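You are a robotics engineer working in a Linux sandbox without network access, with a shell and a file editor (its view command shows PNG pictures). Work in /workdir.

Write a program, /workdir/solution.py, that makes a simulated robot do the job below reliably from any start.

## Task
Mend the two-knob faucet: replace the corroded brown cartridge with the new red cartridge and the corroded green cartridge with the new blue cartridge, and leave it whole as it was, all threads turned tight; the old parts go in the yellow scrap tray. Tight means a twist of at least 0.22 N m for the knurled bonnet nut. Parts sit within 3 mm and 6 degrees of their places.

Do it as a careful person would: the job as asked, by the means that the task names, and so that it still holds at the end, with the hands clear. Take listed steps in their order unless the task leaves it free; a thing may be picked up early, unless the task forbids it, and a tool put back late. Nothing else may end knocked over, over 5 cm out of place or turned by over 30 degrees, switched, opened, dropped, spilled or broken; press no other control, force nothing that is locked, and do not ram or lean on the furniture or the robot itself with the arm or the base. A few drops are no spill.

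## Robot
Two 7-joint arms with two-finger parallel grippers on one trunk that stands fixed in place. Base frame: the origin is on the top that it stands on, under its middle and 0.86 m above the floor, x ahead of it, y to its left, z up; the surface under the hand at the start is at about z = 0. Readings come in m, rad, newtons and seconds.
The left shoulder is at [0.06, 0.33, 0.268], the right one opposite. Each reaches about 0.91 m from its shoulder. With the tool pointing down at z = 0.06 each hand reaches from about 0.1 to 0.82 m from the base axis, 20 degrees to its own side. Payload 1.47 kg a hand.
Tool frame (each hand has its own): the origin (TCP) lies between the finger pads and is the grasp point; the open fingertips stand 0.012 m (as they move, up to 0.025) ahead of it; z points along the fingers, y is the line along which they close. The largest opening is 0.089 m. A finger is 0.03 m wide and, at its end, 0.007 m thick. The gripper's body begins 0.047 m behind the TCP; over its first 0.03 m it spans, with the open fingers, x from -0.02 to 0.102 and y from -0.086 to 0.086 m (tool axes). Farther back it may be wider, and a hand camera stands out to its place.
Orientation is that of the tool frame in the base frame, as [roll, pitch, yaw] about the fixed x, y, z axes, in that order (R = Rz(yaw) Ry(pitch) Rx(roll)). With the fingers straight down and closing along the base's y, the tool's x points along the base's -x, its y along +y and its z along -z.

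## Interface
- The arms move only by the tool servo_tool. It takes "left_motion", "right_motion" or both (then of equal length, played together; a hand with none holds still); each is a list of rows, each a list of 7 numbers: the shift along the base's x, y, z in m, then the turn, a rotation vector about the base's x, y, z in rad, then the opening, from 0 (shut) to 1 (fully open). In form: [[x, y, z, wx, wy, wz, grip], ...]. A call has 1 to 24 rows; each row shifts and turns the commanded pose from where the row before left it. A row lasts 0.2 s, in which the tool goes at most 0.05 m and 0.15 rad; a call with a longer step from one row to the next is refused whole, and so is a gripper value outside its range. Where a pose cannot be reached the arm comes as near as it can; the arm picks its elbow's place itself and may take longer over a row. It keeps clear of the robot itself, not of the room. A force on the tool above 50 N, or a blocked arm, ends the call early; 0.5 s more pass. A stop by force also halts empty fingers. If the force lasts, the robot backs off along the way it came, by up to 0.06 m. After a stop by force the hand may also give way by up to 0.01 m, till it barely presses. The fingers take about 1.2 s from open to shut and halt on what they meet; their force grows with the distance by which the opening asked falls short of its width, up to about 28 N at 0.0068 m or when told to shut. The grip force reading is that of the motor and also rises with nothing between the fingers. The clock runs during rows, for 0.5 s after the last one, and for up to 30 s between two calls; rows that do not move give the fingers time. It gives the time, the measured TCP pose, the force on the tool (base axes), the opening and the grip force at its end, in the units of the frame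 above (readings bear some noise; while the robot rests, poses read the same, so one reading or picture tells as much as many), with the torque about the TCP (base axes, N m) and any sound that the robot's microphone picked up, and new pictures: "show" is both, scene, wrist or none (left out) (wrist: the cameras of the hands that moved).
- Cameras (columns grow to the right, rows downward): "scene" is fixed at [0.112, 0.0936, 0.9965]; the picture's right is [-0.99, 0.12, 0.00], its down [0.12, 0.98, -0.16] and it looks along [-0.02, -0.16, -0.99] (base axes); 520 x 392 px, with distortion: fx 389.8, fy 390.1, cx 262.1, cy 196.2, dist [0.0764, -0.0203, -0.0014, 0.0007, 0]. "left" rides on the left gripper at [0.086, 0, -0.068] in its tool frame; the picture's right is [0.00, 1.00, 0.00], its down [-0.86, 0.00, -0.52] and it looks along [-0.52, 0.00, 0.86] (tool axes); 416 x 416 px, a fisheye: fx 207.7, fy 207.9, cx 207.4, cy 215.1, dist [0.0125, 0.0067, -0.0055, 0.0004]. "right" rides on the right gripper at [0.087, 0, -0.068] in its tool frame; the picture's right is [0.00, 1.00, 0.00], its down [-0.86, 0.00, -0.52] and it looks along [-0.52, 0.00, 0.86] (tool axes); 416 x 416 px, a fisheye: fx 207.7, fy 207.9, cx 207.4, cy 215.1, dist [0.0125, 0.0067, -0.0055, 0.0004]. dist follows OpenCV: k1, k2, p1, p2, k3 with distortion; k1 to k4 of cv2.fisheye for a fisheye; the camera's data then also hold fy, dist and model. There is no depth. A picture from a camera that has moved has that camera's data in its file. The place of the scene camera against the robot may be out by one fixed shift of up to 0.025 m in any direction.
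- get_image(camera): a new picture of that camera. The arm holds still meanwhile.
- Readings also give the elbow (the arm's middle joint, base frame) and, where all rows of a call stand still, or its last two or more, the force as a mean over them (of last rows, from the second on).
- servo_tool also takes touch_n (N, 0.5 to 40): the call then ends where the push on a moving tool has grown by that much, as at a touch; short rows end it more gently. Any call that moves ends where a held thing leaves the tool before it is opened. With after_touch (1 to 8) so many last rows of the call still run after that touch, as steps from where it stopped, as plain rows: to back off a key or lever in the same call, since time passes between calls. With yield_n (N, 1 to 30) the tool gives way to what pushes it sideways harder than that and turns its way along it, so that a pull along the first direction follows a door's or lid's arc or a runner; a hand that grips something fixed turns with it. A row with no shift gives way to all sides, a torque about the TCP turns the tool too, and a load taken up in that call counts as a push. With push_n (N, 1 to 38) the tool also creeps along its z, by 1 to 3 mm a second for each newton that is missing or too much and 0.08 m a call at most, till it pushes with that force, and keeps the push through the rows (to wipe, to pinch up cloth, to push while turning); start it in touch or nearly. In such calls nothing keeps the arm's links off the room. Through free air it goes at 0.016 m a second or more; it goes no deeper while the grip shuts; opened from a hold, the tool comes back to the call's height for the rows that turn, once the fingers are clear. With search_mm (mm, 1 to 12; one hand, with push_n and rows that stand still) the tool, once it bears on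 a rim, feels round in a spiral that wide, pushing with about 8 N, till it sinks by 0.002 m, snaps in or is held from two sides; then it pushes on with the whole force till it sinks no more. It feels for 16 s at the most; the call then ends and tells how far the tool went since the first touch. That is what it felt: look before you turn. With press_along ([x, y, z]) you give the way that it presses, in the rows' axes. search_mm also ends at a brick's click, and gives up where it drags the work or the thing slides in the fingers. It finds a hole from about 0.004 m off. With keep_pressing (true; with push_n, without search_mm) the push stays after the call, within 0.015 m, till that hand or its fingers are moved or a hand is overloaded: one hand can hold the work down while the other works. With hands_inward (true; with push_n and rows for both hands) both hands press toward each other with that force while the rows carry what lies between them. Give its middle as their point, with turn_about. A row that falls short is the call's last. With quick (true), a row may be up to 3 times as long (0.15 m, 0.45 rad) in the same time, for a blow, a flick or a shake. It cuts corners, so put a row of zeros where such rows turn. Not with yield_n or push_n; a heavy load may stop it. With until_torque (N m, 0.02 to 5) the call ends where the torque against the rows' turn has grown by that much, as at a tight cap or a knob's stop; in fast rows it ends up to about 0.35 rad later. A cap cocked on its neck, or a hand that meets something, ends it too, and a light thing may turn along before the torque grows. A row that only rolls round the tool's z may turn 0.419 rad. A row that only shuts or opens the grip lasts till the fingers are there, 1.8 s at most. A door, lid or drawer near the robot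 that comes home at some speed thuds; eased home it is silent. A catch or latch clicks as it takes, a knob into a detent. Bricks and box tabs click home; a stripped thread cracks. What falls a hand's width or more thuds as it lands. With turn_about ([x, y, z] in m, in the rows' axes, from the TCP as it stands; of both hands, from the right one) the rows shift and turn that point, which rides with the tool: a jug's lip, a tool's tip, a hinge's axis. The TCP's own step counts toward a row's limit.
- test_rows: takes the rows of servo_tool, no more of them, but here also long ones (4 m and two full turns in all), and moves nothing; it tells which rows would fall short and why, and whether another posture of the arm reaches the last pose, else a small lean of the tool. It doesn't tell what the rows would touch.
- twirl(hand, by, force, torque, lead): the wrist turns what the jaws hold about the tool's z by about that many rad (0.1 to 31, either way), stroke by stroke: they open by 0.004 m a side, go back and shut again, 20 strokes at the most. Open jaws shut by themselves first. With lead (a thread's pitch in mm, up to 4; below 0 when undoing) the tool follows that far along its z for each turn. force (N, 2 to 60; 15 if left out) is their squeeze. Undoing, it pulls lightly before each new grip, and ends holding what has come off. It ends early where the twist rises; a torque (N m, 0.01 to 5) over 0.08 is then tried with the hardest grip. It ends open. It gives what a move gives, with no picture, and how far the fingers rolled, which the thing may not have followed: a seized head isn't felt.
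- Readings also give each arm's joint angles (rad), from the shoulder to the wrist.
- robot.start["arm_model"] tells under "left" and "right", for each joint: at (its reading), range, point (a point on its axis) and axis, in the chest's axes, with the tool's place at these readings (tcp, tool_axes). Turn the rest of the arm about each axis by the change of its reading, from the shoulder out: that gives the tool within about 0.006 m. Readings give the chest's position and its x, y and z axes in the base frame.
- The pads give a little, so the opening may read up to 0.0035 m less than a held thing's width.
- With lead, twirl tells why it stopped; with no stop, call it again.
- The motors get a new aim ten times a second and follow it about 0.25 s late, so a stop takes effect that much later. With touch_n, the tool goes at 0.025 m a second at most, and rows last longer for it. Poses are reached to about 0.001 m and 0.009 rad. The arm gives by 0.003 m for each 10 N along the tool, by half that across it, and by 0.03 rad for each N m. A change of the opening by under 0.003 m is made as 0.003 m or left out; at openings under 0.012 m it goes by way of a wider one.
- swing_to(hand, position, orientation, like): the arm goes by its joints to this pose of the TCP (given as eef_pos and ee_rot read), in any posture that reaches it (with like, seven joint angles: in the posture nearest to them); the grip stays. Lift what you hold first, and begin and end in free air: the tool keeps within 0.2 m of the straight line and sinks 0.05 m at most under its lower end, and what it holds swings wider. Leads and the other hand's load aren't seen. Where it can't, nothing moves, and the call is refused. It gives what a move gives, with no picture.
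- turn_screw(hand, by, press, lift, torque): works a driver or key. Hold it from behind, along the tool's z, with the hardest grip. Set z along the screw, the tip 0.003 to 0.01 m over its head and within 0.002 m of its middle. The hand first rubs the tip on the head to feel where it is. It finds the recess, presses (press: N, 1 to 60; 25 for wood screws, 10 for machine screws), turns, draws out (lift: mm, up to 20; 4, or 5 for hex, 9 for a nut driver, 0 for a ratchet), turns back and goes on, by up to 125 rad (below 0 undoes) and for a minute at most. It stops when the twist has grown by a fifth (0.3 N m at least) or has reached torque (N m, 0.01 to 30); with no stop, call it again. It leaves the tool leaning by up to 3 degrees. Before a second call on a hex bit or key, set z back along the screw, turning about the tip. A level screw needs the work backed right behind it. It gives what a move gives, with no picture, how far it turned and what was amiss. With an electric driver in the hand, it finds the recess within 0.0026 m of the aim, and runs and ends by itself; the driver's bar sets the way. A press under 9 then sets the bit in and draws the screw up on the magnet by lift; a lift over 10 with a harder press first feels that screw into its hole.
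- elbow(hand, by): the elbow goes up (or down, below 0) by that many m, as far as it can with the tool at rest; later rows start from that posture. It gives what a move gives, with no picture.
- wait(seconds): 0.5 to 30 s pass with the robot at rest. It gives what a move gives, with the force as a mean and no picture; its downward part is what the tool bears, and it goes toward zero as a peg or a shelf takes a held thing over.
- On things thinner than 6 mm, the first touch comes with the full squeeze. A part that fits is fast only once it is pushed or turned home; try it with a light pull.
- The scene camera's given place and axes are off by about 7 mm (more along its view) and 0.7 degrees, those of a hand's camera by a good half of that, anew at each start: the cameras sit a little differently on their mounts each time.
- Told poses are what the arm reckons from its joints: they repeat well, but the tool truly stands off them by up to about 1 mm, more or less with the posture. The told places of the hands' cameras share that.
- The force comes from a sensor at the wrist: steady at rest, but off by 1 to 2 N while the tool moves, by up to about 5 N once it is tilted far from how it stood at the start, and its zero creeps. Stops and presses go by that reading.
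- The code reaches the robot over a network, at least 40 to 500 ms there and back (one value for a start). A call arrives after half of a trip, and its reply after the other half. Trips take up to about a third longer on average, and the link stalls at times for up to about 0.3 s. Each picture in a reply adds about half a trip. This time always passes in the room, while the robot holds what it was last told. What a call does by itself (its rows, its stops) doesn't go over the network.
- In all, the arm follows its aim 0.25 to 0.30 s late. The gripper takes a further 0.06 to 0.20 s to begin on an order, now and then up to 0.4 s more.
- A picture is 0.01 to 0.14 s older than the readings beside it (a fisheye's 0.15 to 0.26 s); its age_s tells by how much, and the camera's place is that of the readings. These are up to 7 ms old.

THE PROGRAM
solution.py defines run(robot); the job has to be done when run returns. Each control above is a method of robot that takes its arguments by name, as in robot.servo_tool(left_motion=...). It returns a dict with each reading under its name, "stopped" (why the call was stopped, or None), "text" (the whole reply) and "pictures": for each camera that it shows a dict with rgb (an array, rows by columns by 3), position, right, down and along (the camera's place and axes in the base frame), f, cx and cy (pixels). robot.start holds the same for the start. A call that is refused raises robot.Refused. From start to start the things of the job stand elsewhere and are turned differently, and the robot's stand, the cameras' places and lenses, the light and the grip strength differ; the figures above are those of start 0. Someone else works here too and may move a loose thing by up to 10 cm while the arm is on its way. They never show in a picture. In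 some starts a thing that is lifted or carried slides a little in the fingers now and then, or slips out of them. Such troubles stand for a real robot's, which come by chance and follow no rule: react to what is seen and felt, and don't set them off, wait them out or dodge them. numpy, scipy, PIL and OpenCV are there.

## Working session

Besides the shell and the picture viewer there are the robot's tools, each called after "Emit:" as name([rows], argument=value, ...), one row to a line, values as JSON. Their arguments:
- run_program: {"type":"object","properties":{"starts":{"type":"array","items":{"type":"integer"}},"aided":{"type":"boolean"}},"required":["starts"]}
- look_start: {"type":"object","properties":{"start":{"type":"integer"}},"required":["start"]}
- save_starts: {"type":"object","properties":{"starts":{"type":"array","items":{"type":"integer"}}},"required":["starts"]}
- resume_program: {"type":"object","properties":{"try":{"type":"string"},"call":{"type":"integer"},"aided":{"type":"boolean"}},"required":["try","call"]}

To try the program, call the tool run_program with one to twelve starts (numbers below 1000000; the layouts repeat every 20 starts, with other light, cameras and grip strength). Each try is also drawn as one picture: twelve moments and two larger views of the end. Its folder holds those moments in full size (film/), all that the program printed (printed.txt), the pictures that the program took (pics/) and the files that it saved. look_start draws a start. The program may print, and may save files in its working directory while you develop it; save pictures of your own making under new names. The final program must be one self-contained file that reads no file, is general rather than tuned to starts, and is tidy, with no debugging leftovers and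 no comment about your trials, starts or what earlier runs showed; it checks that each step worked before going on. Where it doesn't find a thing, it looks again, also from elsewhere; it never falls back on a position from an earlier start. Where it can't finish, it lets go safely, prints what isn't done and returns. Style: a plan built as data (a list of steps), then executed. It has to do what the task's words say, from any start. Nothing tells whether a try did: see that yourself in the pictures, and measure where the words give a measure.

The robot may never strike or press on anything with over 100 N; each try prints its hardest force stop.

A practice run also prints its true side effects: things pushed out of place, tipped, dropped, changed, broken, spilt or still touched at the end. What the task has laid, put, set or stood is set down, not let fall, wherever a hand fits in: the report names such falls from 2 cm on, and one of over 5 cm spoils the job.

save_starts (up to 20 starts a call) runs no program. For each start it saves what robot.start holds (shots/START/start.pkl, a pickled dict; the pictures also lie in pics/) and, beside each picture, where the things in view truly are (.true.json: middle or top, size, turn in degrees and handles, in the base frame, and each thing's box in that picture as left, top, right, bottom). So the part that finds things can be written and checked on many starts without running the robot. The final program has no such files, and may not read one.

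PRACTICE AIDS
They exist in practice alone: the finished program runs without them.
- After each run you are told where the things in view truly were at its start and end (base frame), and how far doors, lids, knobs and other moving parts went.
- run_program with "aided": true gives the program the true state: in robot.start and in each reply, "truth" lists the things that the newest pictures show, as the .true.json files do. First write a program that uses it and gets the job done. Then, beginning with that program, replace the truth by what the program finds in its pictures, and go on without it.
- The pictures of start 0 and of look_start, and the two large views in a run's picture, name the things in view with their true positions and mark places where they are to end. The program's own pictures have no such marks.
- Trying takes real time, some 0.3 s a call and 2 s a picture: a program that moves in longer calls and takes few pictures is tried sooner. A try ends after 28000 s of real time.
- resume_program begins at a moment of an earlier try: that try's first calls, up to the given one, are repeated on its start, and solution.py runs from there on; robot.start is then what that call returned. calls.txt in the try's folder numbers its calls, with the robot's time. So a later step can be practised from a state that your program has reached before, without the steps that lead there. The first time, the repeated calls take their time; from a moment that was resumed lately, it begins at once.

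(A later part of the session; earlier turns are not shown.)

```bash
cd /workdir; for r in 021_start6 021_start7 021_start14; do echo == $r; grep -A6 "> feel_in" runs/$r/log.txt | grep -E "feel_in|touch_n|push_n" | sed -e 's/ cpu[0-9]*$//; s/\[ /[/g; s/ \]/]/g; s/\([^ ]\)  */\1 /g; s/stopped in row [0-9]* ([a-z]* hand): //; s/it sank and bears again, or is held from two sides/SANK/; s/tool went since the first touch//' | cut -c1-260; grep -E "< press|< tighten|< is_fast|TROUBLE" runs/$r/log.txt; done
```

```text
== 021_start6
  > feel_in left 
     #343 l t540 1 {'touch_n': 2.5} [0.3359 0.0238 0.1272] j7 -2.08 F [-0.3, 0.7, -3.7] Tz -0.02 g 0.0148 TOUCH 
     #344 l t550 3 {'push_n': 22, 'search_mm': 3} [0.3394 0.0269 0.1114] j7 -2.12 F [0.2, -0.5, -5.0] Tz 0.01 g 0.0148 SANK ['the left : [0.0031, 0.0036, -0.0129]']
  > feel_in left 
     #410 l t638 1 {'touch_n': 2.5} [0.3348 0.0241 0.1269] j7 -2.05 F [-0.2, 0.4, -3.5] Tz -0.02 g 0.0148 TOUCH 
     #411 l t642 3 {'push_n': 22, 'search_mm': 3} [0.336 0.0241 0.1076] j7 -2.03 F [-1.2, 1.2, 0.0] Tz -0.02 g 0.0148 SANK ['the left : [-0.0001, 0.0006, -0.0194]']
  > feel_in left 
     #447 l t692 2 {'touch_n': 2.5} [0.3357 0.0232 0.1066] j7 2.72 F [-0.7, 0.1, -0.2] Tz -0.01 g 0.0376 TOUCH 
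     #448 l t701 3 {'push_n': 8, 'search_mm': 3} [0.3356 0.0218 0.0973] j7 2.75 F [0.1, -0.3, 0.5] Tz -0.05 g 0.0372 SANK ['the left : [-0.001, -0.0016, -0.0095]']
   #449 l t706 13 {'until_torque': 0.15, 'push_n': 3} [0.3365 0.0241 0.0959] j7 -2.46 F [1.4, 5.7, 1.5] Tz 0.0 g 0.0356 
  > feel_in left 
     #584 l t926 1 {'touch_n': 2.5} [0.3378 -0.0787 0.1283] j7 -2.07 F [0.1, -0.6, -0.1] Tz -0.02 g 0.0148 TOUCH 
     #585 l t934 3 {'push_n': 22, 'search_mm': 3} [0.336 -0.0787 0.1216] j7 -2.05 F [0.1, 0.0, -0.4] Tz -0.02 g 0.0148 SANK ['the left : [-0.0017, -0.0001, -0.0066]']
     #586 l t951 3 {'push_n': 22, 'search_mm': 3} [0.3341 -0.078 0.117] j7 -2.05 F [2.3, 1.9, 6.8] Tz 0.08 g 0.0148 ['the left : [-0.002, 0.0011, -0.0045]']
     #587 l t968 3 {'push_n': 22, 'search_mm': 3} [0.3335 -0.0771 0.1133] j7 -2.09 F [-0.5, -1.6, 9.4] Tz -0.15 g 0.0148 ['the left : [-0.0008, 0.0008, -0.0038]']
  > feel_in left 
     #623 l t1018 2 {'touch_n': 2.5} [0.3369 -0.0779 0.1271] j7 2.64 F [0.1, 0.0, 0.1] Tz -0.02 g 0.0368 TOUCH 
     #624 l t1023 3 {'push_n': 8, 'search_mm': 3} [0.3343 -0.0772 0.1049] j7 2.65 F [0.0, -0.2, 0.4] Tz -0.01 g 0.0356 SANK ['the left : [-0.0027, 0.0014, -0.0221]']
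     #625 l t1032 3 {'push_n': 8, 'search_mm': 3} [0.3355 -0.0788 0.0991] j7 2.64 F [-0.3, 0.1, 0.4] Tz -0.01 g 0.0356 SANK ['the left : [0.0011, -0.0017, -0.0056]']
     #626 l t1050 3 {'push_n': 8, 'search_mm': 3} [0.3359 -0.0802 0.0955] j7 2.67 F [-0.3, 1.4, 7.6] Tz -0.05 g 0.0356 ['the left : [0.0005, -0.0013, -0.0037]']
  > feel_in left 
     #692 l t1163 2 {'touch_n': 2.5} [0.3251 -0.0276 0.1345] j7 -2.20 F [-0.3, 0.6, -2.6] Tz -0.01 g 0.0208 TOUCH 
   #693 l t1164 1 {'touch_n': 4} [0.3249 -0.0276 0.1346] j7 -2.21 F [-0.9, 0.9, -2.9] Tz 0.03 g 0.0208 
  > feel_in left 
     #718 l t1201 1 {'touch_n': 2.5} [0.3371 0.0234 0.1365] j7 2.39 F [-0.2, 0.3, 0.1] Tz -0.02 g 0.0404 TOUCH 
     #719 l t1209 3 {'push_n': 8, 'search_mm': 3} [0.336 0.0257 0.1198] j7 2.39 F [-0.8, 0.4, 0.5] Tz -0.03 g 0.0404 SANK ['the left : [-0.0012, 0.0025, -0.0165]']
  > feel_in right 
     #756 r t1268 1 {'touch_n': 2.5} [0.3363 -0.0778 0.143] j7 -1.07 F [-1.0, -0.5, 0.9] Tz 0.05 g 0.0408 TOUCH 
     #757 r t1274 3 {'push_n': 8, 'search_mm': 3} [0.3343 -0.0761 0.1272] j7 -1.04 F [-0.1, -0.1, 2.2] Tz 0.04 g 0.0408 SANK ['the right : [-0.0023, 0.0018, -0.0161]']
     #758 r t1283 3 {'push_n': 8, 'search_mm': 3} [0.3353 -0.0767 0.127] j7 -1.05 F [-2.2, -0.6, 2.0] Tz 0.05 g 0.0408 SANK ['the right : [0.0009, -0.0007, 0.0002]']
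     #759 r t1289 3 {'push_n': 8, 'search_mm': 3} [0.3339 -0.077 0.1273] j7 -1.04 F [0.0, -0.5, 0.9] Tz 0.06 g 0.0408 SANK ['the right : [-0.0016, -0.0004, 0.0007]']
  > feel_in right 
     #765 r t1297 1 {'touch_n': 2.5} [0.3358 -0.0791 0.1431] j7 -1.07 F [-1.1, -0.6, 0.7] Tz 0.05 g 0.0408 TOUCH 
     #766 r t1305 3 {'push_n': 8, 'search_mm': 3} [0.3352 -0.0763 0.1269] j7 -1.04 F [-1.1, -0.1, 1.1] Tz 0.05 g 0.0408 SANK ['the right : [-0.0009, 0.0026, -0.0162]']
     #767 r t1323 3 {'push_n': 8, 'search_mm': 3} [0.3347 -0.0773 0.1267] j7 -1.02 F [-1.0, 1.0, 6.2] Tz 0.06 g 0.0408 ['the right : [-0.0008, -0.0009, -0.0001]']
  < press (0.0054, False)
   TROUBLE the red cartridge does not sit home
  < press (0.0011, False)
  < tighten 0.57
  < press (0.0015, False)
  < tighten 0.52
  < press (-0.0001, True)
     TROUBLE the blue knob does not go onto its seat
   TROUBLE the blue knob does not go onto its seat
  < press (-0.0003, True)
== 021_start7
  > feel_in right 
     #480 r t702 1 {'touch_n': 2.5} [0.289 -0.0302 0.1309] j7 -1.08 F [-0.4, 0.1, 1.0] Tz 0.0 g 0.0148 TOUCH 
     #481 r t713 3 {'push_n': 22, 'search_mm': 3} [0.2858 -0.0251 0.1192] j7 -1.03 F [-0.1, -0.5, 0.7] Tz 0.0 g 0.0148 SANK ['the right : [-0.0036, 0.0045, -0.0117]']
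     #482 r t726 3 {'push_n': 22, 'search_mm': 3} [0.2869 -0.0299 0.1133] j7 -1.02 F [-0.8, -0.2, 1.0] Tz 0.01 g 0.0148 SANK ['the right : [0.0009, -0.0049, -0.0058]']
  > feel_in right 
     #547 r t801 1 {'touch_n': 2.5} [0.2858 -0.0285 0.1275] j7 -2.34 F [1.1, 1.5, -1.3] Tz 0.0 g 0.0151 TOUCH 
     #548 r t818 3 {'push_n': 22, 'search_mm': 3} [0.2826 -0.0287 0.1177] j7 -2.24 F [-0.1, 0.5, 0.5] Tz 0.03 g 0.0148 SANK ['the right : [-0.0034, -0.0004, -0.0092]']
     #549 r t836 3 {'push_n': 22, 'search_mm': 3} [0.2852 -0.0285 0.1129] j7 -2.21 F [1.4, 0.7, 6.9] Tz 0.03 g 0.0148 ['the right : [0.0025, 0.0001, -0.0049]']
  > feel_in right 
     #616 r t911 1 {'touch_n': 2.5} [0.2858 -0.029 0.1281] j7 -2.32 F [0.6, 0.9, -0.1] Tz 0.0 g 0.0148 TOUCH 
     #617 r t928 3 {'push_n': 22, 'search_mm': 3} [0.2862 -0.0264 0.1175] j7 -2.23 F [4.3, -0.5, 8.0] Tz 0.09 g 0.0148 ['the right : [0.0002, 0.0022, -0.0105]']
     #618 r t947 3 {'push_n': 22, 'search_mm': 3} [0.2887 -0.0296 0.1111] j7 -2.28 F [0.2, 0.0, 0.7] Tz 0.07 g 0.0148 SANK ['the right : [0.0027, -0.0032, -0.0065]']
  > feel_in right 
     #679 r t1018 1 {'touch_n': 2.5} [0.2855 -0.0288 0.1281] j7 -2.31 F [0.1, 0.3, 0.5] Tz 0.01 g 0.0148 TOUCH 
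     #680 r t1023 3 {'push_n': 22, 'search_mm': 3} [0.2863 -0.0279 0.1223] j7 -2.30 F [-0.1, 0.1, 0.9] Tz 0.02 g 0.0148 SANK ['the right : [0.0007, 0.0007, -0.0057]']
     #681 r t1035 3 {'push_n': 22, 'search_mm': 3} [0.2825 -0.0306 0.1192] j7 -2.29 F [-0.3, 0.2, 1.3] Tz 0.01 g 0.0148 SANK ['the right : [-0.0038, -0.0029, -0.0031]']
     #682 r t1047 3 {'push_n': 22, 'search_mm': 3} [0.2866 -0.0308 0.1145] j7 -2.34 F [-0.4, 0.4, 0.5] Tz 0.02 g 0.0148 SANK ['the right : [0.0039, 0.0, -0.0045]']
  > feel_in right 
     #716 r t1086 2 {'touch_n': 2.5} [0.2852 -0.029 0.1064] j7 -2.64 F [-0.4, -0.2, 0.8] Tz 0.0 g 0.0375 TOUCH 
     #717 r t1095 3 {'push_n': 8, 'search_mm': 3} [0.2849 -0.0284 0.0969] j7 -2.62 F [0.0, -0.2, 1.1] Tz 0.0 g 0.0372 SANK ['the right : [-0.001, 0.0001, -0.0092]']
   #718 r t1098 13 {'until_torque': 0.15, 'push_n': 3} [0.2844 -0.0278 0.0957] j7 2.54 F [-2.3, 1.3, 2.3] Tz 0.0 g 0.0372 
  > feel_in left 
     #856 l t1293 1 {'touch_n': 2.5} [0.2859 -0.1314 0.1273] j7 -0.53 F [1.4, -1.4, -1.8] Tz 0.01 g 0.0148 TOUCH 
     #857 l t1297 3 {'push_n': 22, 'search_mm': 3} [0.2857 -0.1315 0.1076] j7 -0.52 F [-0.3, 0.3, 0.8] Tz 0.03 g 0.0148 SANK ['the left : [-0.0003, 0.0002, -0.0189]']
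  > feel_in right 
     #893 r t1346 2 {'touch_n': 2.5} [0.2874 -0.1319 0.1066] j7 -2.54 F [-0.1, 0.0, -0.1] Tz 0.01 g 0.0372 TOUCH 
     #894 r t1354 3 {'push_n': 8, 'search_mm': 3} [0.2845 -0.1336 0.0969] j7 -2.54 F [0.4, 1.1, 1.2] Tz -0.01 g 0.0361 SANK ['the right : [-0.0042, -0.0023, -0.0092]']
   #895 r t1358 13 {'until_torque': 0.15, 'push_n': 3} [0.2845 -0.1332 0.0957] j7 2.15 F [-0.2, -0.7, 1.1] Tz 0.03 g 0.0361 
  > feel_in left 
     #955 l t1448 2 {'touch_n': 2.5} [0.274 -0.0814 0.1406] j7 -1.98 F [-0.1, -0.1, -1.7] Tz 0.0 g 0.0207 TOUCH 
     #956 l t1453 3 {'push_n': 8, 'search_mm': 3} [0.2761 -0.0796 0.1344] j7 -1.98 F [-0.3, 0.2, -1.3] Tz 0.0 g 0.0207 SANK ['the left : [0.0017, 0.0029, -0.006]']
   #957 l t1454 1 {'touch_n': 4} [0.2753 -0.0807 0.1346] j7 -1.97 F [2.5, 0.3, -2.8] Tz -0.04 g 0.0207 
  > feel_in left 
     #983 l t1488 1 {'touch_n': 2.5} [0.2872 -0.0301 0.1356] j7 2.57 F [0.0, 0.0, -0.7] Tz 0.0 g 0.0403 TOUCH 
     #984 l t1495 3 {'push_n': 8, 'search_mm': 3} [0.2855 -0.029 0.1197] j7 2.59 F [1.4, -0.6, 0.7] Tz 0.01 g 0.0403 SANK ['the left : [-0.0013, 0.0007, 0.0005]']
  > feel_in left 
     #1018 l t1542 1 {'touch_n': 2.5} [0.2866 -0.1322 0.1346] j7 -0.48 F [0.0, -0.1, 0.0] Tz 0.01 g 0.0403 TOUCH 
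     #1019 l t1549 3 {'push_n': 8, 'search_mm': 3} [0.2848 -0.1313 0.1195] j7 -0.47 F [0.7, -0.8, 1.1] Tz 0.0 g 0.0403 SANK ['the left : [-0.0013, 0.0016, 0.0001]']
     TROUBLE the jaws did not close on the red cartridge
   TROUBLE the jaws did not close on the red cartridge
  < press (0.0076, False)
   TROUBLE the red cartridge does not sit home
  < press (0.0065, False)
   TROUBLE the red cartridge does not sit home
  < press (0.0062, False)
   TROUBLE the red cartridge does not sit home
  < press (0.0011, False)
  < tighten 0.54
  < press (0.0009, False)
  < tighten 0.53
  < press (0.0003, True)
  < press (0.0005, True)
== 021_start14
  > feel_in left 
     #355 l t499 1 {'touch_n': 2.5} [0.2842 0.0213 0.129] j7 -2.04 F [0.7, -1.6, -1.9] Tz 0.01 g 0.0148 TOUCH 
     #356 l t512 3 {'push_n': 22, 'search_mm': 3} [0.2825 0.0184 0.1179] j7 -2.01 F [-0.8, 1.4, 0.6] Tz -0.01 g 0.0148 SANK ['the left : [-0.0022, -0.0025, -0.0105]']
     #357 l t529 3 {'push_n': 22, 'search_mm': 3} [0.2845 0.0197 0.1135] j7 -1.98 F [3.5, 6.5, 7.0] Tz 0.06 g 0.0148 ['the left : [0.002, 0.0012, -0.0045]']
  > feel_in left 
     #418 l t598 1 {'touch_n': 2.5} [0.2844 0.0235 0.1274] j7 -1.80 F [1.0, -0.3, -0.3] Tz 0.01 g 0.0148 TOUCH 
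     #419 l t601 3 {'push_n': 22, 'search_mm': 3} [0.285 0.0232 0.1212] j7 -1.82 F [-0.1, 0.5, -1.5] Tz 0.03 g 0.0148 SANK ['the left : [0.0006, -0.0004, -0.0062]']
     #420 l t610 3 {'push_n': 22, 'search_mm': 3} [0.2868 0.0264 0.1185] j7 -1.84 F [0.7, 0.7, -0.3] Tz 0.02 g 0.0148 SANK ['the left : [0.0015, 0.0036, -0.0027]']
     #421 l t620 3 {'push_n': 22, 'search_mm': 3} [0.2852 0.0268 0.1115] j7 -1.83 F [0.4, -0.5, -3.1] Tz 0.06 g 0.0148 SANK ['the left : [-0.0016, 0.0008, -0.0066]']
  > feel_in left 
     #487 l t708 1 {'touch_n': 2.5} [0.2847 0.0297 0.1277] j7 -1.32 F [0.8, -0.8, -4.9] Tz 0.01 g 0.0148 TOUCH 
     #488 l t723 3 {'push_n': 22, 'search_mm': 3} [0.2837 0.0262 0.1146] j7 -1.37 F [-0.2, 1.0, -1.4] Tz -0.01 g 0.0148 SANK ['the left : [-0.0012, -0.0026, -0.0126]']
  > feel_in left 
     #554 l t819 1 {'touch_n': 2.5} [0.283 0.0308 0.1285] j7 2.60 F [0.5, -0.6, -0.3] Tz 0.01 g 0.0148 TOUCH 
     #555 l t826 3 {'push_n': 22, 'search_mm': 3} [0.284 0.0298 0.123] j7 2.58 F [0.1, 0.5, 0.3] Tz 0.02 g 0.0148 SANK ['the left : [0.0011, -0.0011, -0.0054]']
     #556 l t844 3 {'push_n': 22, 'search_mm': 3} [0.2834 0.0291 0.1182] j7 2.56 F [-6.2, 3.8, 8.9] Tz 0.11 g 0.0148 ['the left : [-0.0004, -0.0007, -0.0047]']
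     #557 l t861 3 {'push_n': 22, 'search_mm': 3} [0.2824 0.0324 0.1135] j7 2.54 F [-6.6, 0.4, 8.1] Tz -0.04 g 0.0148 ['the left : [-0.0012, 0.0034, -0.0047]']
  > feel_in left 
     #624 l t943 1 {'touch_n': 2.5} [0.2826 0.0366 0.1287] j7 -2.05 F [0.4, -0.6, -0.7] Tz -0.01 g 0.0148 TOUCH 
     #625 l t951 3 {'push_n': 22, 'search_mm': 3} [0.2832 0.0359 0.1208] j7 -2.06 F [-0.9, 1.7, 0.6] Tz 0.0 g 0.0148 SANK ['the left : [0.0, -0.0003, -0.0077]']
     #626 l t964 3 {'push_n': 22, 'search_mm': 3} [0.2816 0.0341 0.1155] j7 -2.06 F [0.2, 1.4, 0.1] Tz 0.02 g 0.0148 SANK ['the left : [-0.0015, -0.0017, -0.0054]']
  < press (0.0071, False)
   TROUBLE the red cartridge does not sit home
  < press (0.0039, False)
   TROUBLE the red cartridge does not sit home
  < press (0.0089, False)
   TROUBLE the red cartridge does not sit home
  < press (0.0048, False)
   TROUBLE the red cartridge does not sit home
  < press (0.0082, False)
   TROUBLE the red cartridge does not sit home
```

```bash
cd /workdir; grep -n "yield_n" dev/exp*.py dev/lib0.py | cut -c1-260; grep -h "yield_n" runs/009_*/log.txt runs/01[0-3]_*/log.txt 2>/dev/null | cut -c1-240 | head -40; ls runs/009_start11
```

```text
dev/exp10.py:37:        if off!=(0,0,0): a.shift(vec(0,0,0.15-a.pos[2]),step=0.004,yield_n=1.5); say(a,'up')
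dev/exp10.py:39:        a.play([[0]*7]*8,push_n=(15,28,36)[i],yield_n=1.5); say(a,'push')
dev/exp8.py:29:                for i in range(3): a.shift(vec(0,0,-0.008),step=0.002,yield_n=1.5); say(a,' yield')
dev/exp8.py:36:                for i in range(2): a.play([[0]*7]*8,push_n=18,yield_n=1.5); say(a,' pushyield')
dev/exp8.py:41:            a.shift(vec(0,0,0.008),step=0.002,yield_n=1.5); say(a,' out')
dev/exp9.py:33:            a.shift(vec(0,0,0.04),step=0.004,yield_n=1.5); say(a,'up')
dev/exp9.py:39:                a.play([[0,0,0,0,0,-0.35,0]]*4 if fast else [[0,0,0,0,0,-0.1,0]]*14,until_torque=0.15,push_n=3,**({'yield_n':2} if i==1 else {}))
calls.txt
film
film.png
log.txt
pics
printed.txt
s001_knob.pkl
s002_grip.pkl
s003_up.pkl
s004_preset.pkl
s005_parked.pkl
s006_knob.pkl
s007_grip.pkl
s008_up.pkl
s009_preset.pkl
s010_parked.pkl
s011_cover.pkl
s012_grip.pkl
s013_up.pkl
s014_preset.pkl
s015_parked.pkl
s016_body.pkl
s017_nut.pkl
s018_up.pkl
s019_preset.pkl
s020_parked.pkl
s021_grip.pkl
s022_up.pkl
s023_preset.pkl
s024_parked.pkl
s025_new.pkl
s026_pre.pkl
s027_grip.pkl
s028_up.pkl
s029_over.pkl
s030_inserted.pkl
s031_nutpark.pkl
s032_grip.pkl
s033_over.pkl
s034_nuton.pkl
s035_screwing.pkl
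s036_screwing.pkl
s037_screwing.pkl
s038_screwing.pkl
s039_screwing.pkl
s040_screwing.pkl
s041_screwing.pkl
s042_screwing.pkl
s043_tight.pkl
s044_body.pkl
s045_nut.pkl
s046_up.pkl
s047_preset.pkl
s048_parked.pkl
s049_grip.pkl
s050_up.pkl
s051_preset.pkl
s052_parked.pkl
s053_new.pkl
s054_pre.pkl
s055_grip.pkl
s056_up.pkl
s057_over.pkl
s058_inserted.pkl
s059_nutpark.pkl
s060_grip.pkl
s061_over.pkl
s062_nuton.pkl
s063_screwing.pkl
s064_tight.pkl
s065_coverpark.pkl
s066_grip.pkl
s067_over.pkl
s068_covered.pkl
s069_knobpark.pkl
s070_grip.pkl
s071_over.pkl
s072_done.pkl
s073_knobpark.pkl
s074_grip.pkl
s075_over.pkl
s076_done.pkl
solution.py
```

```bash
cd /workdir; sed -n 15,45p dev/exp8.py | cut -c1-220; sed -n 25,45p dev/exp10.py | cut -c1-220; grep -l pushyield runs/*/log.txt runs/*/printed.txt; for f in $(grep -l pushyield runs/*/log.txt runs/*/printed.txt); do cut -c1-170 $f | head -60; done
```

```text
    a.move(at_height(a.aim,0.16),DOWN)
    B=vec(0.3355,0.0205,0)
    a.move(at_height(B,0.16),DOWN); held(a,'over',new); tr(rd,'body')
    for k,(off,meth) in enumerate([((0,0),'plain'),((0,0),'yield'),((1,0),'own'),((0,1),'yield'),((-1.5,0),'push'),((0,-2),'search'),((2,1),'search'),((-2,2),'pushyield')]):
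        log('=====',off,meth)
        p=B+vec(*off,0)/1000
        settle(a,at_height(p,0.137),DOWN); say(a,'over'); held(a,'over',new)
        a.shift(vec(0,0,-0.02),touch_n=2.5); say(a,'touch')
        try:
            if a.pos[2]>0.1305 or meth=='search':
                a.play([[0]*7]*3,push_n=22,search_mm=3); say(a,'search')
            if meth=='plain':
                for i in range(6): a.shift(vec(0,0,-0.004)); say(a,' down')
            if meth=='yield':
                for i in range(3): a.shift(vec(0,0,-0.008),step=0.002,yield_n=1.5); say(a,' yield')
            if meth=='own':
                for i in range(8):
                    f=a.force; a.shift(vec(f[0]/3500,f[1]/3500,-0.003 if f[2]<18 else 0)); say(a,' own')
            if meth=='push':
                for i in range(2): a.play([[0]*7]*8,push_n=18); say(a,' push')
            if meth=='pushyield':
                for i in range(2): a.play([[0]*7]*8,push_n=18,yield_n=1.5); say(a,' pushyield')
        except robot.Refused as e: log('refused',e)
        held(a,'in',new)
        a.resume()
        for i in range(4):
            a.shift(vec(0,0,0.008),step=0.002,yield_n=1.5); say(a,' out')
        a.move(at_height(a.pos,0.15))
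            a.shift(vec(0,0,0.21-a.pos[2]),step=0.008); say(a,'up')
    a.jaws(0.045); a.move(at_height(a.aim,0.21),DOWN); snap(a,'covered','cover','body','new red')
    name='red faucet knob'; K=vec(0.236,0.06,0); r=down(-math.pi/2)
    a.swing(at_height(K,0.23),r,a.chain.posture(at_height(K,0.23),r)); log(a.joints); a.move(at_height(K,0.21),r,gap=0.056); a.move(at_height(K,0.1)); snap(a,'k','red f'); K=at_height(C(name),0)
    settle(a,at_height(K,0.0405)); a.jaws(0); held(a,'grip',name)
    a.move(at_height(K,0.17)); B=vec(0.336,0.021,0); a.move(at_height(vec(0.336,0.06,0),0.17)); 
    for off in [(2,0,0),(0,-2,0),(-2,2,0),(0,0,0)]:
        log('====',off)
        settle(a,at_height(B+vec(*off)/1000,0.146),r); held(a,'over',name)
        a.shift(vec(0,0,-0.035),touch_n=2.5); say(a,'touch')
        if a.pos[2]>0.128: a.play([[0]*7]*3,push_n=8,search_mm=3); say(a,'search')
        held(a,'on',name)
        if off!=(0,0,0): a.shift(vec(0,0,0.15-a.pos[2]),step=0.004,yield_n=1.5); say(a,'up')
    for i in range(3):
        a.play([[0]*7]*8,push_n=(15,28,36)[i],yield_n=1.5); say(a,'push')
    a.resume(); a.shift(vec(0,0,0.002)); say(a,'relax'); a.shift(vec(0,0,0.003)); say(a,'tug'); a.shift(vec(0,0,0.002)); say(a,'tug')
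    a.jaws(0.056); a.move(at_height(a.aim,0.2)); snap(a,'done','red f','body','cover')
runs/010_start15/log.txt
    new red cartridge [0.266, -0.215, 0.042] 146.0 0 [0.012, 0.072]
    faucet body [0.336, -0.03, 0.045] -90.0 0 [0.014, 0.076]
   settle [-0.5 -0.8  0.2] [ 0.002 -0.004  0.002]
   settle [0.2 0.  0.3] [-0.004  0.009 -0.007]
grip r t 194.2 [ 0.2658 -0.215   0.0677] e [-0.3 -0.8  0.5] j7 -2.64 F [-0.3 -0.6  0.2] T [ 0.08 -0.05  0.  ] g 0.0147  
HELD grip new red cartridge [ 0.  -0.1 25.7] tilt 0 yaw 146.0 gap 0.0147 z 0.042
HELD over new red cartridge [ 0.5 -0.1 25.3] tilt 0 yaw 146.0 gap 0.0147 z 0.134
    faucet body [0.336, -0.03, 0.045] -90.0 0 [0.014, 0.076]
===== (0, 0) plain
   settle [ 0.2 -0.5  0.6] [-0.002  0.005 -0.006]
   settle [-0.8 -0.2  0.4] [-0.006 -0.004  0.004]
   settle [ 0.3 -1.  -0.8] [0.007 0.002 0.002]
over r t 201.6 [0.3361 0.0195 0.1363] e [-0.9 -0.7  0.9] j7 -2.23 F [-0.4  0.  -0.3] T [ 0.   -0.05  0.01] g 0.0147  
HELD over new red cartridge [ 1.   0.4 25.3] tilt 1 yaw 145.0 gap 0.0147 z 0.111
touch r t 203.2 [0.336  0.0195 0.1271] e [0. 0. 0.] j7 -2.23 F [ 0.5  1.5 -3.7] T [ 0.11 -0.06  0.  ] g 0.0147 row 1 (right hand): the force on the tool changed by as muc
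 down r t 204.1 [0.3363 0.0199 0.1276] e [-0.3 -0.4 -4.5] j7 -2.23 F [-1.2 -1.5  4.2] T [-0.02  0.07  0.  ] g 0.0147  
 down r t 204.9 [0.3364 0.0207 0.1252] e [-0.4 -1.2 -6.1] j7 -2.23 F [-1.1 -0.9  5.4] T [ 0.05 -0.02  0.01] g 0.0147  
 down r t 205.8 [0.3368 0.0209 0.1238] e [-0.8 -1.4 -8.7] j7 -2.22 F [-1.6 -2.3 10.1] T [-0.09  0.06  0.  ] g 0.0147  
 down r t 206.7 [0.3356 0.0201 0.114 ] e [ 0.4 -0.6 -2.9] j7 -2.22 F [0.1 0.4 0.4] T [ 0.04 -0.05  0.01] g 0.0147  
 down r t 207.6 [0.3356 0.0197 0.1094] e [ 0.4 -0.2 -2.3] j7 -2.22 F [0.  0.  0.1] T [ 0.06 -0.02  0.  ] g 0.0147  
 down r t 208.5 [0.336  0.0204 0.1078] e [ 0.  -0.9 -4.7] j7 -2.21 F [-1.  -1.5  5.3] T [ 0.    0.04 -0.01] g 0.0147  
HELD in new red cartridge [ 0.9  0.5 25.8] tilt 1 yaw 145.0 gap 0.0147 z 0.082
 out r t 210.3 [0.3364 0.0214 0.1138] e [0. 0. 0.] j7 -2.21 F [-0.6 -1.7  0.6] T [-0.04  0.   -0.01] g 0.0147  
 out r t 211.8 [0.3367 0.0212 0.121 ] e [0. 0. 0.] j7 -2.22 F [-0.8 -0.3 -0.1] T [ 0.03 -0.04 -0.01] g 0.0147  
 out r t 213.5 [0.3366 0.0213 0.1295] e [0. 0. 0.] j7 -2.23 F [-0.2  0.  -0.3] T [-0.01 -0.02  0.01] g 0.0147  
 out r t 215.2 [0.3365 0.0213 0.137 ] e [0. 0. 0.] j7 -2.23 F [ 0.   0.  -0.3] T [0.01 0.01 0.  ] g 0.0147  
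===== (0, 0) yield
   settle [0.4 0.4 0.2] [-0.001  0.003 -0.005]
   settle [0.2 0.2 0.4] [0.    0.002 0.002]
over r t 218.7 [0.3353 0.0203 0.1366] e [0.6 0.6 0.6] j7 -2.22 F [ 0.  -0.3 -0.3] T [0.05 0.01 0.01] g 0.0147  
HELD over new red cartridge [ 0.4  0.7 25.6] tilt 1 yaw 145.0 gap 0.0147 z 0.111
touch r t 220.2 [0.3352 0.0198 0.1272] e [0. 0. 0.] j7 -2.21 F [ 0.1  0.8 -3.3] T [ 0.04 -0.01  0.  ] g 0.0147 row 1 (right hand): the force on the tool changed by as muc
 yield r t 221.9 [0.3364 0.0211 0.1248] e [0. 0. 0.] j7 -2.21 F [-1.9 -0.4  6.2] T [ 0.06 -0.01 -0.02] g 0.0147  
 yield r t 223.6 [0.3364 0.0213 0.1195] e [0. 0. 0.] j7 -2.20 F [-1.1 -0.9  9.5] T [-0.02  0.02  0.  ] g 0.0147  
 yield r t 225.3 [0.3363 0.0214 0.1098] e [0. 0. 0.] j7 -2.20 F [-1.5  0.3  6.7] T [0.01 0.06 0.01] g 0.0147  
HELD in new red cartridge [ 0.4 -0.4 25.8] tilt 1 yaw 145.0 gap 0.0147 z 0.084
 out r t 226.9 [0.3356 0.0199 0.1106] e [0. 0. 0.] j7 -2.20 F [ 1.1  2.5 -5.3] T [ 0.18 -0.1   0.  ] g 0.0147  
 out r t 228.6 [0.335  0.0187 0.1182] e [0. 0. 0.] j7 -2.21 F [ 0.1 -0.6 -6. ] T [ 0.05 -0.02  0.  ] g 0.0147  
 out r t 230.3 [0.335  0.0193 0.127 ] e [0. 0. 0.] j7 -2.21 F [-0.4 -1.3 -5.8] T [ 0.03 -0.05  0.  ] g 0.0147  
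 out r t 232.0 [0.3354 0.0198 0.1372] e [0. 0. 0.] j7 -2.22 F [-0.1 -0.3 -0.1] T [ 0.04 -0.01  0.  ] g 0.0147  
===== (1, 0) own
   settle [0.2 0.6 0.8] [-0.001  0.003  0.002]
   settle [ 0.  -0.2 -0.3] [-0.004 -0.005  0.002]
over r t 234.7 [0.3365 0.0207 0.1373] e [0.2 0.4 0.5] j7 -2.23 F [-0.3 -0.1 -0.1] T [ 0.02 -0.04  0.  ] g 0.0147  
HELD over new red cartridge [ 0.4  0.2 25.3] tilt 1 yaw 146.0 gap 0.0147 z 0.112
touch r t 236.2 [0.3364 0.0207 0.1288] e [0. 0. 0.] j7 -2.23 F [ 0.1  0.4 -2.9] T [ 0.03 -0.04  0.01] g 0.0147 row 1 (right hand): the force on the tool changed by as muc
 own r t 237.1 [0.3364 0.0207 0.1291] e [ 0.   0.1 -3.3] j7 -2.23 F [-1.3 -1.7  2.4] T [-0.04  0.05  0.02] g 0.0147  
 own r t 238.0 [0.3368 0.021  0.1271] e [-0.7 -0.7 -4.3] j7 -2.23 F [-1.  -1.   5.2] T [0.05 0.03 0.  ] g 0.0147  
 own r t 238.8 [0.3367 0.0209 0.1249] e [-0.9 -0.9 -5.1] j7 -2.23 F [-1.3 -0.9  5.5] T [0.02 0.02 0.  ] g 0.0147  
 own r t 239.7 [0.3366 0.0209 0.1247] e [-1.2 -1.1 -7.9] j7 -2.22 F [-1.  -1.7  9.8] T [-0.01  0.02  0.  ] g 0.0147  
 own r t 240.6 [0.3365 0.0211 0.122 ] e [-1.4 -1.8 -8.2] j7 -2.22 F [-1.1 -2.  10.2] T [-0.01  0.01  0.01] g 0.0147  
 own r t 241.5 [0.3364 0.0208 0.119 ] e [-1.6 -2.1 -8.2] j7 -2.22 F [ 0.  -0.5  9.2] T [0.06 0.05 0.02] g 0.0147  
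 own r t 242.4 [0.3364 0.0208 0.116 ] e [-1.6 -2.2 -8.2] j7 -2.22 F [-0.6 -0.4  9.5] T [ 0.03 -0.01  0.  ] g 0.0147  
 own r t 243.3 [0.3364 0.0208 0.1128] e [-1.8 -2.3 -8. ] j7 -2.22 F [-0.6 -0.3  9.6] T [ 0.04 -0.02  0.  ] g 0.0147  
HELD in new red cartridge [ 0.5 -0.1 25.8] tilt 1 yaw 146.0 gap 0.0147 z 0.087
 out r t 244.9 [0.3355 0.0194 0.113 ] e [0. 0. 0.] j7 -2.22 F [ 0.8  1.8 -4.6] T [ 0.17 -0.1   0.03] g 0.0147  
 out r t 246.4 [0.3352 0.0185 0.121 ] e [0. 0. 0.] j7 -2.22 F [-0.1 -0.9 -5.3] T [ 0.06 -0.02  0.01] g 0.0147  
 out r t 248.1 [0.3352 0.0187 0.1279] e [0. 0. 0.] j7 -2.23 F [-0.3 -1.  -5.9] T [ 0.05 -0.03 -0.01] g 0.0147  
 out r t 249.8 [0.3357 0.0198 0.1382] e [0. 0. 0.] j7 -2.23 F [-0.2 -0.6 -0.1] T [ 0.09 -0.02  0.01] g 0.0147  
===== (0, 1) yield
```

```bash
cd /workdir; sed -n '/pushyield/,$p' runs/010_start15/log.txt | cut -c1-170 | head -16; grep -h -E "^(push|relax|tug)" runs/01[1-3]_*/log.txt | cut -c1-200; grep "=====" runs/021_start14/log.txt runs/021_start7/log.txt runs/021_start6/log.txt | cut -c1-120
```

```text
===== (-2, 2) pushyield
   settle [ 0.4  0.  -0.2] [-0.004 -0.    -0.   ]
   settle [0.2 0.1 0. ] [ 0.006 -0.004  0.001]
over r t 332.4 [0.3333 0.0224 0.137 ] e [ 0.6  0.1 -0.2] j7 -2.21 F [-0.2 -0.3  0.2] T [ 0.04 -0.03  0.  ] g 0.0147  
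HELD over new red cartridge [ 0.2 -0.3 25. ] tilt 1 yaw 148.0 gap 0.0147 z 0.112
touch r t 333.9 [0.3341 0.0227 0.131 ] e [0. 0. 0.] j7 -2.21 F [-0.2 -0.1  0.9] T [ 0.09 -0.04  0.01] g 0.0147 row 1 (right hand): the force on the tool changed by as muc
search r t 340.4 [0.3372 0.0219 0.1066] e [0. 0. 0.] j7 -2.18 F [-0.4 -0.5  1.2] T [ 0.08 -0.05  0.02] g 0.0147 row 3 (right hand): it sank and bears again, or is held fr
 pushyield r t 342.7 [0.3372 0.0222 0.1065] e [0. 0. 0.] j7 -2.17 F [-1.5 -1.1 19. ] T [ 0.05 -0.01 -0.01] g 0.0147  
 pushyield r t 344.9 [0.3372 0.0221 0.1064] e [0. 0. 0.] j7 -2.17 F [-1.5 -1.  18.8] T [ 0.04 -0.01 -0.01] g 0.0147  
HELD in new red cartridge [ 0.5  0.2 24.4] tilt 1 yaw 149.0 gap 0.0147 z 0.082
 out r t 347.0 [0.3373 0.0221 0.1064] e [0. 0. 0.] j7 -2.18 F [0.7 2.5 4.4] T [0.17 0.   0.  ] g 0.0147  
 out r t 348.7 [0.3351 0.0201 0.1085] e [0. 0. 0.] j7 -2.18 F [ 0.9  3.3 -6.1] T [ 0.24 -0.12 -0.02] g 0.0147  
 out r t 350.2 [0.3355 0.0189 0.1173] e [0. 0. 0.] j7 -2.18 F [ 0.2 -0.6 -6. ] T [ 0.05  0.01 -0.01] g 0.0147  
 out r t 351.7 [0.3358 0.0197 0.1265] e [0. 0. 0.] j7 -2.19 F [ 0.  -0.5 -6.4] T [0.05 0.03 0.  ] g 0.0147  
push r t 732.8 [0.3366 0.0214 0.1193] e [0. 0. 0.] j7 -0.68 F [-1.7 -1.9 15.8] T [-0.03  0.    0.01] g 0.0405  
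push r t 735.1 [0.3362 0.0211 0.1175] e [0. 0. 0.] j7 -0.68 F [-1.  -1.1 26.9] T [-0.01  0.05 -0.02] g 0.0405  ['heard: snap']
push r t 737.4 [0.3361 0.0214 0.114 ] e [0. 0. 0.] j7 -0.69 F [-1.2 -2.2 35.5] T [-0.09  0.03  0.04] g 0.0405  
relax r t 738.3 [0.336  0.0214 0.114 ] e [0.1 0.  2. ] j7 -0.69 F [-1.   0.  31.6] T [-0.02  0.    0.  ] g 0.0405  
tug r t 739.2 [0.336  0.0214 0.114 ] e [0.1 0.  5. ] j7 -0.69 F [ 1.2  2.8 25.4] T [ 0.01 -0.05  0.01] g 0.0405  
tug r t 740.0 [0.3359 0.0213 0.114 ] e [0.2 0.1 7. ] j7 -0.69 F [ 2.8  4.8 21.2] T [ 0.04 -0.08  0.01] g 0.0405  
runs/021_start14/log.txt:===== ('survey',) calls 0 t 0.0 real 18:58:26
runs/021_start14/log.txt:===== ('stand_up', 'red cartridge') calls 148 t 191.9 real 19:01:35
runs/021_start14/log.txt:===== ('stand_up', 'blue cartridge') calls 148 t 191.9 real 19:01:35
runs/021_start14/log.txt:===== ('take_off', 'blue knob') calls 148 t 191.9 real 19:01:35
runs/021_start14/log.txt:===== ('take_off', 'red knob') calls 193 t 270.4 real 19:03:14
runs/021_start14/log.txt:===== ('take_off', 'cover') calls 233 t 333.7 real 19:04:39
runs/021_start14/log.txt:===== ('take_off', 'red nut') calls 250 t 356.4 real 19:05:07
runs/021_start14/log.txt:===== ('scrap', 'brown cartridge') calls 304 t 438.6 real 19:07:20
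runs/021_start14/log.txt:===== ('insert', 'red cartridge') calls 331 t 473.4 real 19:07:58
runs/021_start7/log.txt:===== ('survey',) calls 0 t 0.0 real 18:58:27
runs/021_start7/log.txt:===== ('stand_up', 'red cartridge') calls 146 t 203.0 real 19:01:47
runs/021_start7/log.txt:===== ('stand_up', 'blue cartridge') calls 255 t 361.4 real 19:04:40
runs/021_start7/log.txt:===== ('take_off', 'blue knob') calls 281 t 397.6 real 19:05:24
runs/021_start7/log.txt:===== ('take_off', 'red knob') calls 321 t 465.7 real 19:06:55
runs/021_start7/log.txt:===== ('take_off', 'cover') calls 361 t 537.6 real 19:08:34
runs/021_start7/log.txt:===== ('take_off', 'red nut') calls 377 t 559.4 real 19:09:01
runs/021_start7/log.txt:===== ('scrap', 'brown cartridge') calls 428 t 634.6 real 19:10:57
runs/021_start7/log.txt:===== ('insert', 'red cartridge') calls 454 t 669.3 real 19:11:37
runs/021_start7/log.txt:===== ('screw_on', 'red nut') calls 693 t 1060.2 real 19:22:32
runs/021_start7/log.txt:===== ('take_off', 'blue nut') calls 752 t 1153.2 real 19:25:48
runs/021_start7/log.txt:===== ('scrap', 'green cartridge') calls 808 t 1234.0 real 19:28:22
runs/021_start7/log.txt:===== ('insert', 'blue cartridge') calls 832 t 1262.7 real 19:29:03
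runs/021_start7/log.txt:===== ('screw_on', 'blue nut') calls 868 t 1310.8 real 19:30:09
runs/021_start7/log.txt:===== ('fit_cover', 'cover') calls 928 t 1411.8 real 19:33:45
runs/021_start7/log.txt:===== ('fit_knob', 'red knob') calls 959 t 1456.9 real 19:34:52
runs/021_start7/log.txt:===== ('fit_knob', 'blue knob') calls 993 t 1507.4 real 19:36:13
runs/021_start7/log.txt:===== ('inspect',) calls 1029 t 1561.9 real 19:37:32
runs/021_start6/log.txt:===== ('survey',) calls 0 t 0.0 real 18:58:27
runs/021_start6/log.txt:===== ('stand_up', 'red cartridge') calls 143 t 206.3 real 19:01:36
runs/021_start6/log.txt:===== ('stand_up', 'blue cartridge') calls 143 t 206.3 real 19:01:36
runs/021_start6/log.txt:===== ('take_off', 'blue knob') calls 143 t 206.3 real 19:01:36
runs/021_start6/log.txt:===== ('take_off', 'red knob') calls 186 t 289.7 real 19:03:17
runs/021_start6/log.txt:===== ('take_off', 'cover') calls 224 t 360.5 real 19:04:48
runs/021_start6/log.txt:===== ('take_off', 'red nut') calls 242 t 386.6 real 19:05:19
runs/021_start6/log.txt:===== ('scrap', 'brown cartridge') calls 293 t 469.7 real 19:07:35
runs/021_start6/log.txt:===== ('insert', 'red cartridge') calls 321 t 512.3 real 19:08:23
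runs/021_start6/log.txt:===== ('screw_on', 'red nut') calls 420 t 654.9 real 19:11:25
runs/021_start6/log.txt:===== ('take_off', 'blue nut') calls 479 t 759.9 real 19:14:13
runs/021_start6/log.txt:===== ('scrap', 'green cartridge') calls 537 t 863.8 real 19:16:54
runs/021_start6/log.txt:===== ('insert', 'blue cartridge') calls 559 t 895.0 real 19:17:33
runs/021_start6/log.txt:===== ('screw_on', 'blue nut') calls 598 t 983.8 real 19:20:26
runs/021_start6/log.txt:===== ('fit_cover', 'cover') calls 666 t 1121.0 real 19:25:50
runs/021_start6/log.txt:===== ('fit_knob', 'red knob') calls 695 t 1167.2 real 19:26:49
runs/021_start6/log.txt:===== ('fit_knob', 'blue knob') calls 728 t 1222.2 real 19:28:24
runs/021_start6/log.txt:===== ('inspect',) calls 778 t 1338.4 real 19:32:17
```

```bash
cd /workdir; dev/L 021_start6 "===== ('fit_knob', 'red" | head -120
```

```text
===== ('fit_knob', 'red knob') calls 695 t 1167.2 real 19:26:49
> fit_knob red knob
  > bring red knob 
    > sight_faucet 
       #697 l t1169 4 [0.3576 0.0329 0.1901] j7 -2.39 F [-0.3, 0.4, -0.4] Tz -0.02 g 0.0456 
       view 74 
       #701 l t1173 6 [0.357 -0.0878 0.19 ] j7 -2.16 F [-0.4, 0.6, -0.2] Tz -0.02 g 0.0456 
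       view 75 
    < sight_faucet [0.3364 -0.0274 0. ] yaw -0.007 ERR [1.4 -0.4] ty -90.0
    > pick red knob
       #705 l t1179 10 [0.2302 -0.1103 0.0851] j7 -0.83 F [-0.1, 0.6, -0.3] Tz -0.01 g 0.0564 
      > confirm left red knob
         view 76 
      < confirm (True, 'q 0.74', '[0.23 -0.108 0.028] tilt 0 ERR [-0.7 -0.9 0.] tt 0 ty 61.0')
      > lower_around left red knob 
         #708 l t1182 1 [0.2306 -0.1078 0.085] j7 -0.83 F [-0.1, 0.9, -0.5] Tz -0.01 g 0.0564 
         #709 l t1184 1 {'touch_n': 5} [0.2309 -0.1078 0.0398] j7 -0.79 F [-0.2, 0.5, -0.5] Tz -0.01 g 0.0564 
         #710 l t1185 1 [0.2307 -0.1077 0.0398] j7 -0.78 F [-0.3, 0.3, -0.5] Tz -0.02 g 0.0564 
       #711 l t1187 1 [0.2306 -0.1078 0.0407] j7 -0.79 F [-0.3, 0.6, -0.3] Tz -0.02 g 0.0404 
       #712 l t1188 3 [0.2305 -0.1079 0.0604] j7 -0.80 F [-0.4, 0.6, -1.2] Tz -0.02 g 0.0404 
     #714 l t1194 24 [0.3145 -0.0041 0.1886] j7 1.68 F [-0.3, 0.6, -1.2] Tz -0.02 g 0.0404 
     #715 l t1197 7 [0.337 0.0241 0.1545] j7 2.38 F [-0.2, 0.5, -1.2] Tz -0.01 g 0.0404 
  > feel_in left 
     #716 l t1198 1 [0.3367 0.023 0.1556] j7 2.38 F [-0.2, 0.5, -1.1] Tz -0.03 g 0.0404 
     #717 l t1199 1 [0.3365 0.023 0.1542] j7 2.39 F [-0.2, 0.6, -1.3] Tz -0.02 g 0.0404 
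     #718 l t1201 1 {'touch_n': 2.5} [0.3371 0.0234 0.1365] j7 2.39 F [-0.2, 0.3, 0.1] Tz -0.02 g 0.0404 TOUCH 
     #719 l t1209 3 {'push_n': 8, 'search_mm': 3} [0.336 0.0257 0.1198] j7 2.39 F [-0.8, 0.4, 0.5] Tz -0.03 g 0.0404 it sank and bears again, or is held from two sides ['the left tool went since the f
   #720 l t1211 1 [0.3361 0.0257 0.1197] j7 2.39 F [-0.4, 0.3, -0.5] Tz -0.03 g 0.056 
   #721 l t1212 3 [0.336 0.0259 0.1652] j7 2.37 F [-0.3, 0.6, -0.7] Tz -0.03 g 0.056 
  > press red knob 
     #723 l t1214 3 [0.3369 0.0232 0.176] j7 2.38 F [-0.3, 0.5, -0.8] Tz -0.03 g 0.0 
     #724 l t1216 1 {'touch_n': 3} [0.3373 0.0234 0.1475] j7 2.38 F [-0.1, 0.4, -0.1] Tz -0.01 g 0.0 TOUCH 
     #725 l t1219 8 {'push_n': 38} [0.3378 0.0225 0.146] j7 2.39 F [-12.5, 12.8, 38.2] Tz -0.02 g 0.0 ['heard: snap']
     #726 l t1220 1 [0.3375 0.0231 0.1465] j7 2.39 F [-4.3, 2.8, 18.5] Tz -0.06 g 0.0 
     #727 l t1221 1 {'touch_n': 3} [0.3366 0.0243 0.1462] j7 2.39 F [-1.0, 1.4, 1.2] Tz 0.0 g 0.0 TOUCH 
     #728 l t1222 1 [0.3363 0.0244 0.1769] j7 2.38 F [-0.3, 0.3, -0.3] Tz -0.04 g 0.0 
  < press (-0.0001, True)
===== ('fit_knob', 'blue knob') calls 728 t 1222.2 real 19:28:24
> fit_knob blue knob
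  > bring blue knob 
    > sight_faucet 
       #730 l t1228 24 [0.3504 0.0304 0.186] j7 -0.73 F [-0.4, 0.4, -0.7] Tz -0.02 g 0.0 
       #731 l t1232 13 [0.3572 0.0346 0.1904] j7 -2.35 F [-0.5, 0.3, -0.8] Tz -0.03 g 0.0 
       view 77 
       #735 l t1236 6 [0.3563 -0.086 0.1897] j7 -2.17 F [-0.4, 0.5, -0.7] Tz -0.02 g 0.0 
       view 78 
    < sight_faucet [0.3363 -0.0275 0. ] yaw -0.005 ERR [1.3 -0.5] ty -90.0
    > pick blue knob
       #739 l t1242 16 [0.3304 0.4426 0.3005] j7 -1.80 F [-0.3, 0.4, -0.7] Tz -0.04 g 0.0 
       #741 r t1247 18 [0.2336 0.0923 0.0845] j7 0.12 F [-0.7, -0.4, 0.1] Tz 0.05 g 0.056 
      > confirm right blue knob
         view 79 
      < confirm (True, 'q 0.54', '[0.234 0.091 0.028] tilt 0 ERR [2.4 0.7 0.] tt 0 ty -149.0')
      > lower_around right blue knob 
         #744 r t1250 1 [0.2338 0.0904 0.0842] j7 0.12 F [-0.6, -0.4, 0.4] Tz 0.04 g 0.056 
         #745 r t1251 1 [0.2337 0.0906 0.0855] j7 0.12 F [-0.8, -0.5, 0.1] Tz 0.05 g 0.056 
         #746 r t1252 1 [0.235 0.0917 0.0854] j7 0.12 F [-0.9, -0.4, 0.3] Tz 0.05 g 0.056 
         #747 r t1255 1 {'touch_n': 5} [0.2346 0.0911 0.0394] j7 0.05 F [-0.5, -0.4, 0.2] Tz 0.04 g 0.056 
         #748 r t1256 1 [0.2347 0.0912 0.0407] j7 0.05 F [-0.8, -0.3, 0.3] Tz 0.05 g 0.056 
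         #749 r t1257 1 [0.2345 0.0898 0.0396] j7 0.04 F [-0.7, -0.6, 0.1] Tz 0.06 g 0.056 
       #750 r t1259 1 [0.2344 0.09 0.0397] j7 0.04 F [-0.9, -0.4, 0.8] Tz 0.06 g 0.0404 
       #751 r t1261 3 [0.2341 0.0901 0.0597] j7 0.08 F [-0.6, -0.5, -0.3] Tz 0.04 g 0.0404 
     #753 r t1265 12 [0.3363 -0.0795 0.1538] j7 -1.10 F [-0.9, -0.5, -0.5] Tz 0.04 g 0.0408 
  > feel_in right 
     #754 r t1266 1 [0.3356 -0.0792 0.1536] j7 -1.11 F [-0.7, -0.6, -0.3] Tz 0.05 g 0.0408 
     #755 r t1267 1 [0.3368 -0.0782 0.1534] j7 -1.09 F [-0.8, -0.7, -0.5] Tz 0.05 g 0.0408 
     #756 r t1268 1 {'touch_n': 2.5} [0.3363 -0.0778 0.143] j7 -1.07 F [-1.0, -0.5, 0.9] Tz 0.05 g 0.0408 TOUCH 
     #757 r t1274 3 {'push_n': 8, 'search_mm': 3} [0.3343 -0.0761 0.1272] j7 -1.04 F [-0.1, -0.1, 2.2] Tz 0.04 g 0.0408 it sank and bears again, or is held from two sides ['the right tool went since t
     #758 r t1283 3 {'push_n': 8, 'search_mm': 3} [0.3353 -0.0767 0.127] j7 -1.05 F [-2.2, -0.6, 2.0] Tz 0.05 g 0.0408 it sank and bears again, or is held from two sides ['the right tool went since th
     #759 r t1289 3 {'push_n': 8, 'search_mm': 3} [0.3339 -0.077 0.1273] j7 -1.04 F [0.0, -0.5, 0.9] Tz 0.06 g 0.0408 it sank and bears again, or is held from two sides ['the right tool went since the
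     TROUBLE the blue knob does not go onto its seat
   TROUBLE the blue knob does not go onto its seat
> back_off 
   #760 r t1292 8 {'yield_n': 1.5} [0.3335 -0.0771 0.157] j7 -1.07 F [-0.7, -0.4, -0.7] Tz 0.04 g 0.0408 
   #761 r t1293 1 [0.3333 -0.0772 0.1597] j7 -1.07 F [-0.9, -0.3, -0.8] Tz 0.04 g 0.0408 
> fit_knob blue knob
  > bring blue knob 
    > pick blue knob
     #763 r t1294 3 [0.3357 -0.0784 0.1535] j7 -1.08 F [-0.9, -0.5, -0.5] Tz 0.06 g 0.0408 
  > feel_in right 
     #764 r t1296 1 [0.3357 -0.079 0.1535] j7 -1.08 F [-1.1, -0.6, -0.2] Tz 0.04 g 0.0408 
     #765 r t1297 1 {'touch_n': 2.5} [0.3358 -0.0791 0.1431] j7 -1.07 F [-1.1, -0.6, 0.7] Tz 0.05 g 0.0408 TOUCH 
     #766 r t1305 3 {'push_n': 8, 'search_mm': 3} [0.3352 -0.0763 0.1269] j7 -1.04 F [-1.1, -0.1, 1.1] Tz 0.05 g 0.0408 it sank and bears again, or is held from two sides ['the right tool went since t
     #767 r t1323 3 {'push_n': 8, 'search_mm': 3} [0.3347 -0.0773 0.1267] j7 -1.02 F [-1.0, 1.0, 6.2] Tz 0.06 g 0.0408 ['the right tool went since the first touch: [-0.0008, -0.0009, -0.0001]']
   #768 r t1325 1 [0.3346 -0.0772 0.127] j7 -1.02 F [-0.9, -0.4, 0.1] Tz 0.07 g 0.0564 
   #769 r t1326 3 [0.3342 -0.0786 0.1676] j7 -1.07 F [-0.9, -0.3, 0.0] Tz 0.06 g 0.0564 
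  > press blue knob 
     #771 r t1328 3 [0.3352 -0.0794 0.1724] j7 -1.08 F [-0.9, -0.4, 0.0] Tz 0.06 g 0.0 
     #772 r t1329 1 [0.3364 -0.0788 0.1752] j7 -1.08 F [-1.0, -0.4, 0.0] Tz 0.05 g 0.0 
     #773 r t1330 1 [0.3362 -0.0787 0.1763] j7 -1.08 F [-1.0, -0.3, 0.1] Tz 0.05 g 0.0 
     #774 r t1333 1 {'touch_n': 3} [0.3361 -0.0788 0.1472] j7 -1.05 F [-0.8, -0.1, 0.7] Tz 0.06 g 0.0 TOUCH 
     #775 r t1335 8 {'push_n': 38} [0.3371 -0.0785 0.1458] j7 -1.04 F [-14.3, -12.8, 39.2] Tz 0.07 g 0.0 ['heard: snap']
     #776 r t1336 1 [0.3366 -0.0787 0.1459] j7 -1.04 F [-3.2, -4.2, 16.4] Tz 0.12 g 0.0 
     #777 r t1337 1 {'touch_n': 3} [0.3356 -0.0787 0.146] j7 -1.04 F [-0.5, -1.1, 1.0] Tz 0.05 g 0.0 TOUCH 
     #778 r t1338 1 [0.3351 -0.0783 0.1767] j7 -1.06 F [-0.8, -0.2, 0.5] Tz 0.05 g 0.0 
  < press (-0.0003, True)
===== ('inspect',) calls 778 t 1338.4 real 19:32:17
> inspect 
  > sight_faucet 
     #780 r t1342 14 [0.3558 0.0321 0.1893] j7 -2.22 F [-0.6, -0.5, 0.2] Tz 0.05 g 0.0 
     view 80 
     #784 r t1347 6 [0.3546 -0.0888 0.1897] j7 -2.62 F [-0.7, -0.2, 0.3] Tz 0.06 g 0.0 
     view 81 
  < sight_faucet [0.3358 -0.0264 0. ] yaw -0.001 ERR [-0.2 0.6] ty -90.0
   #788 r t1352 13 [0.328 -0.4408 0.2996] j7 -2.20 F [-0.7, -0.5, 0.2] Tz 0.05 g 0.0 
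END 19:32:36
```

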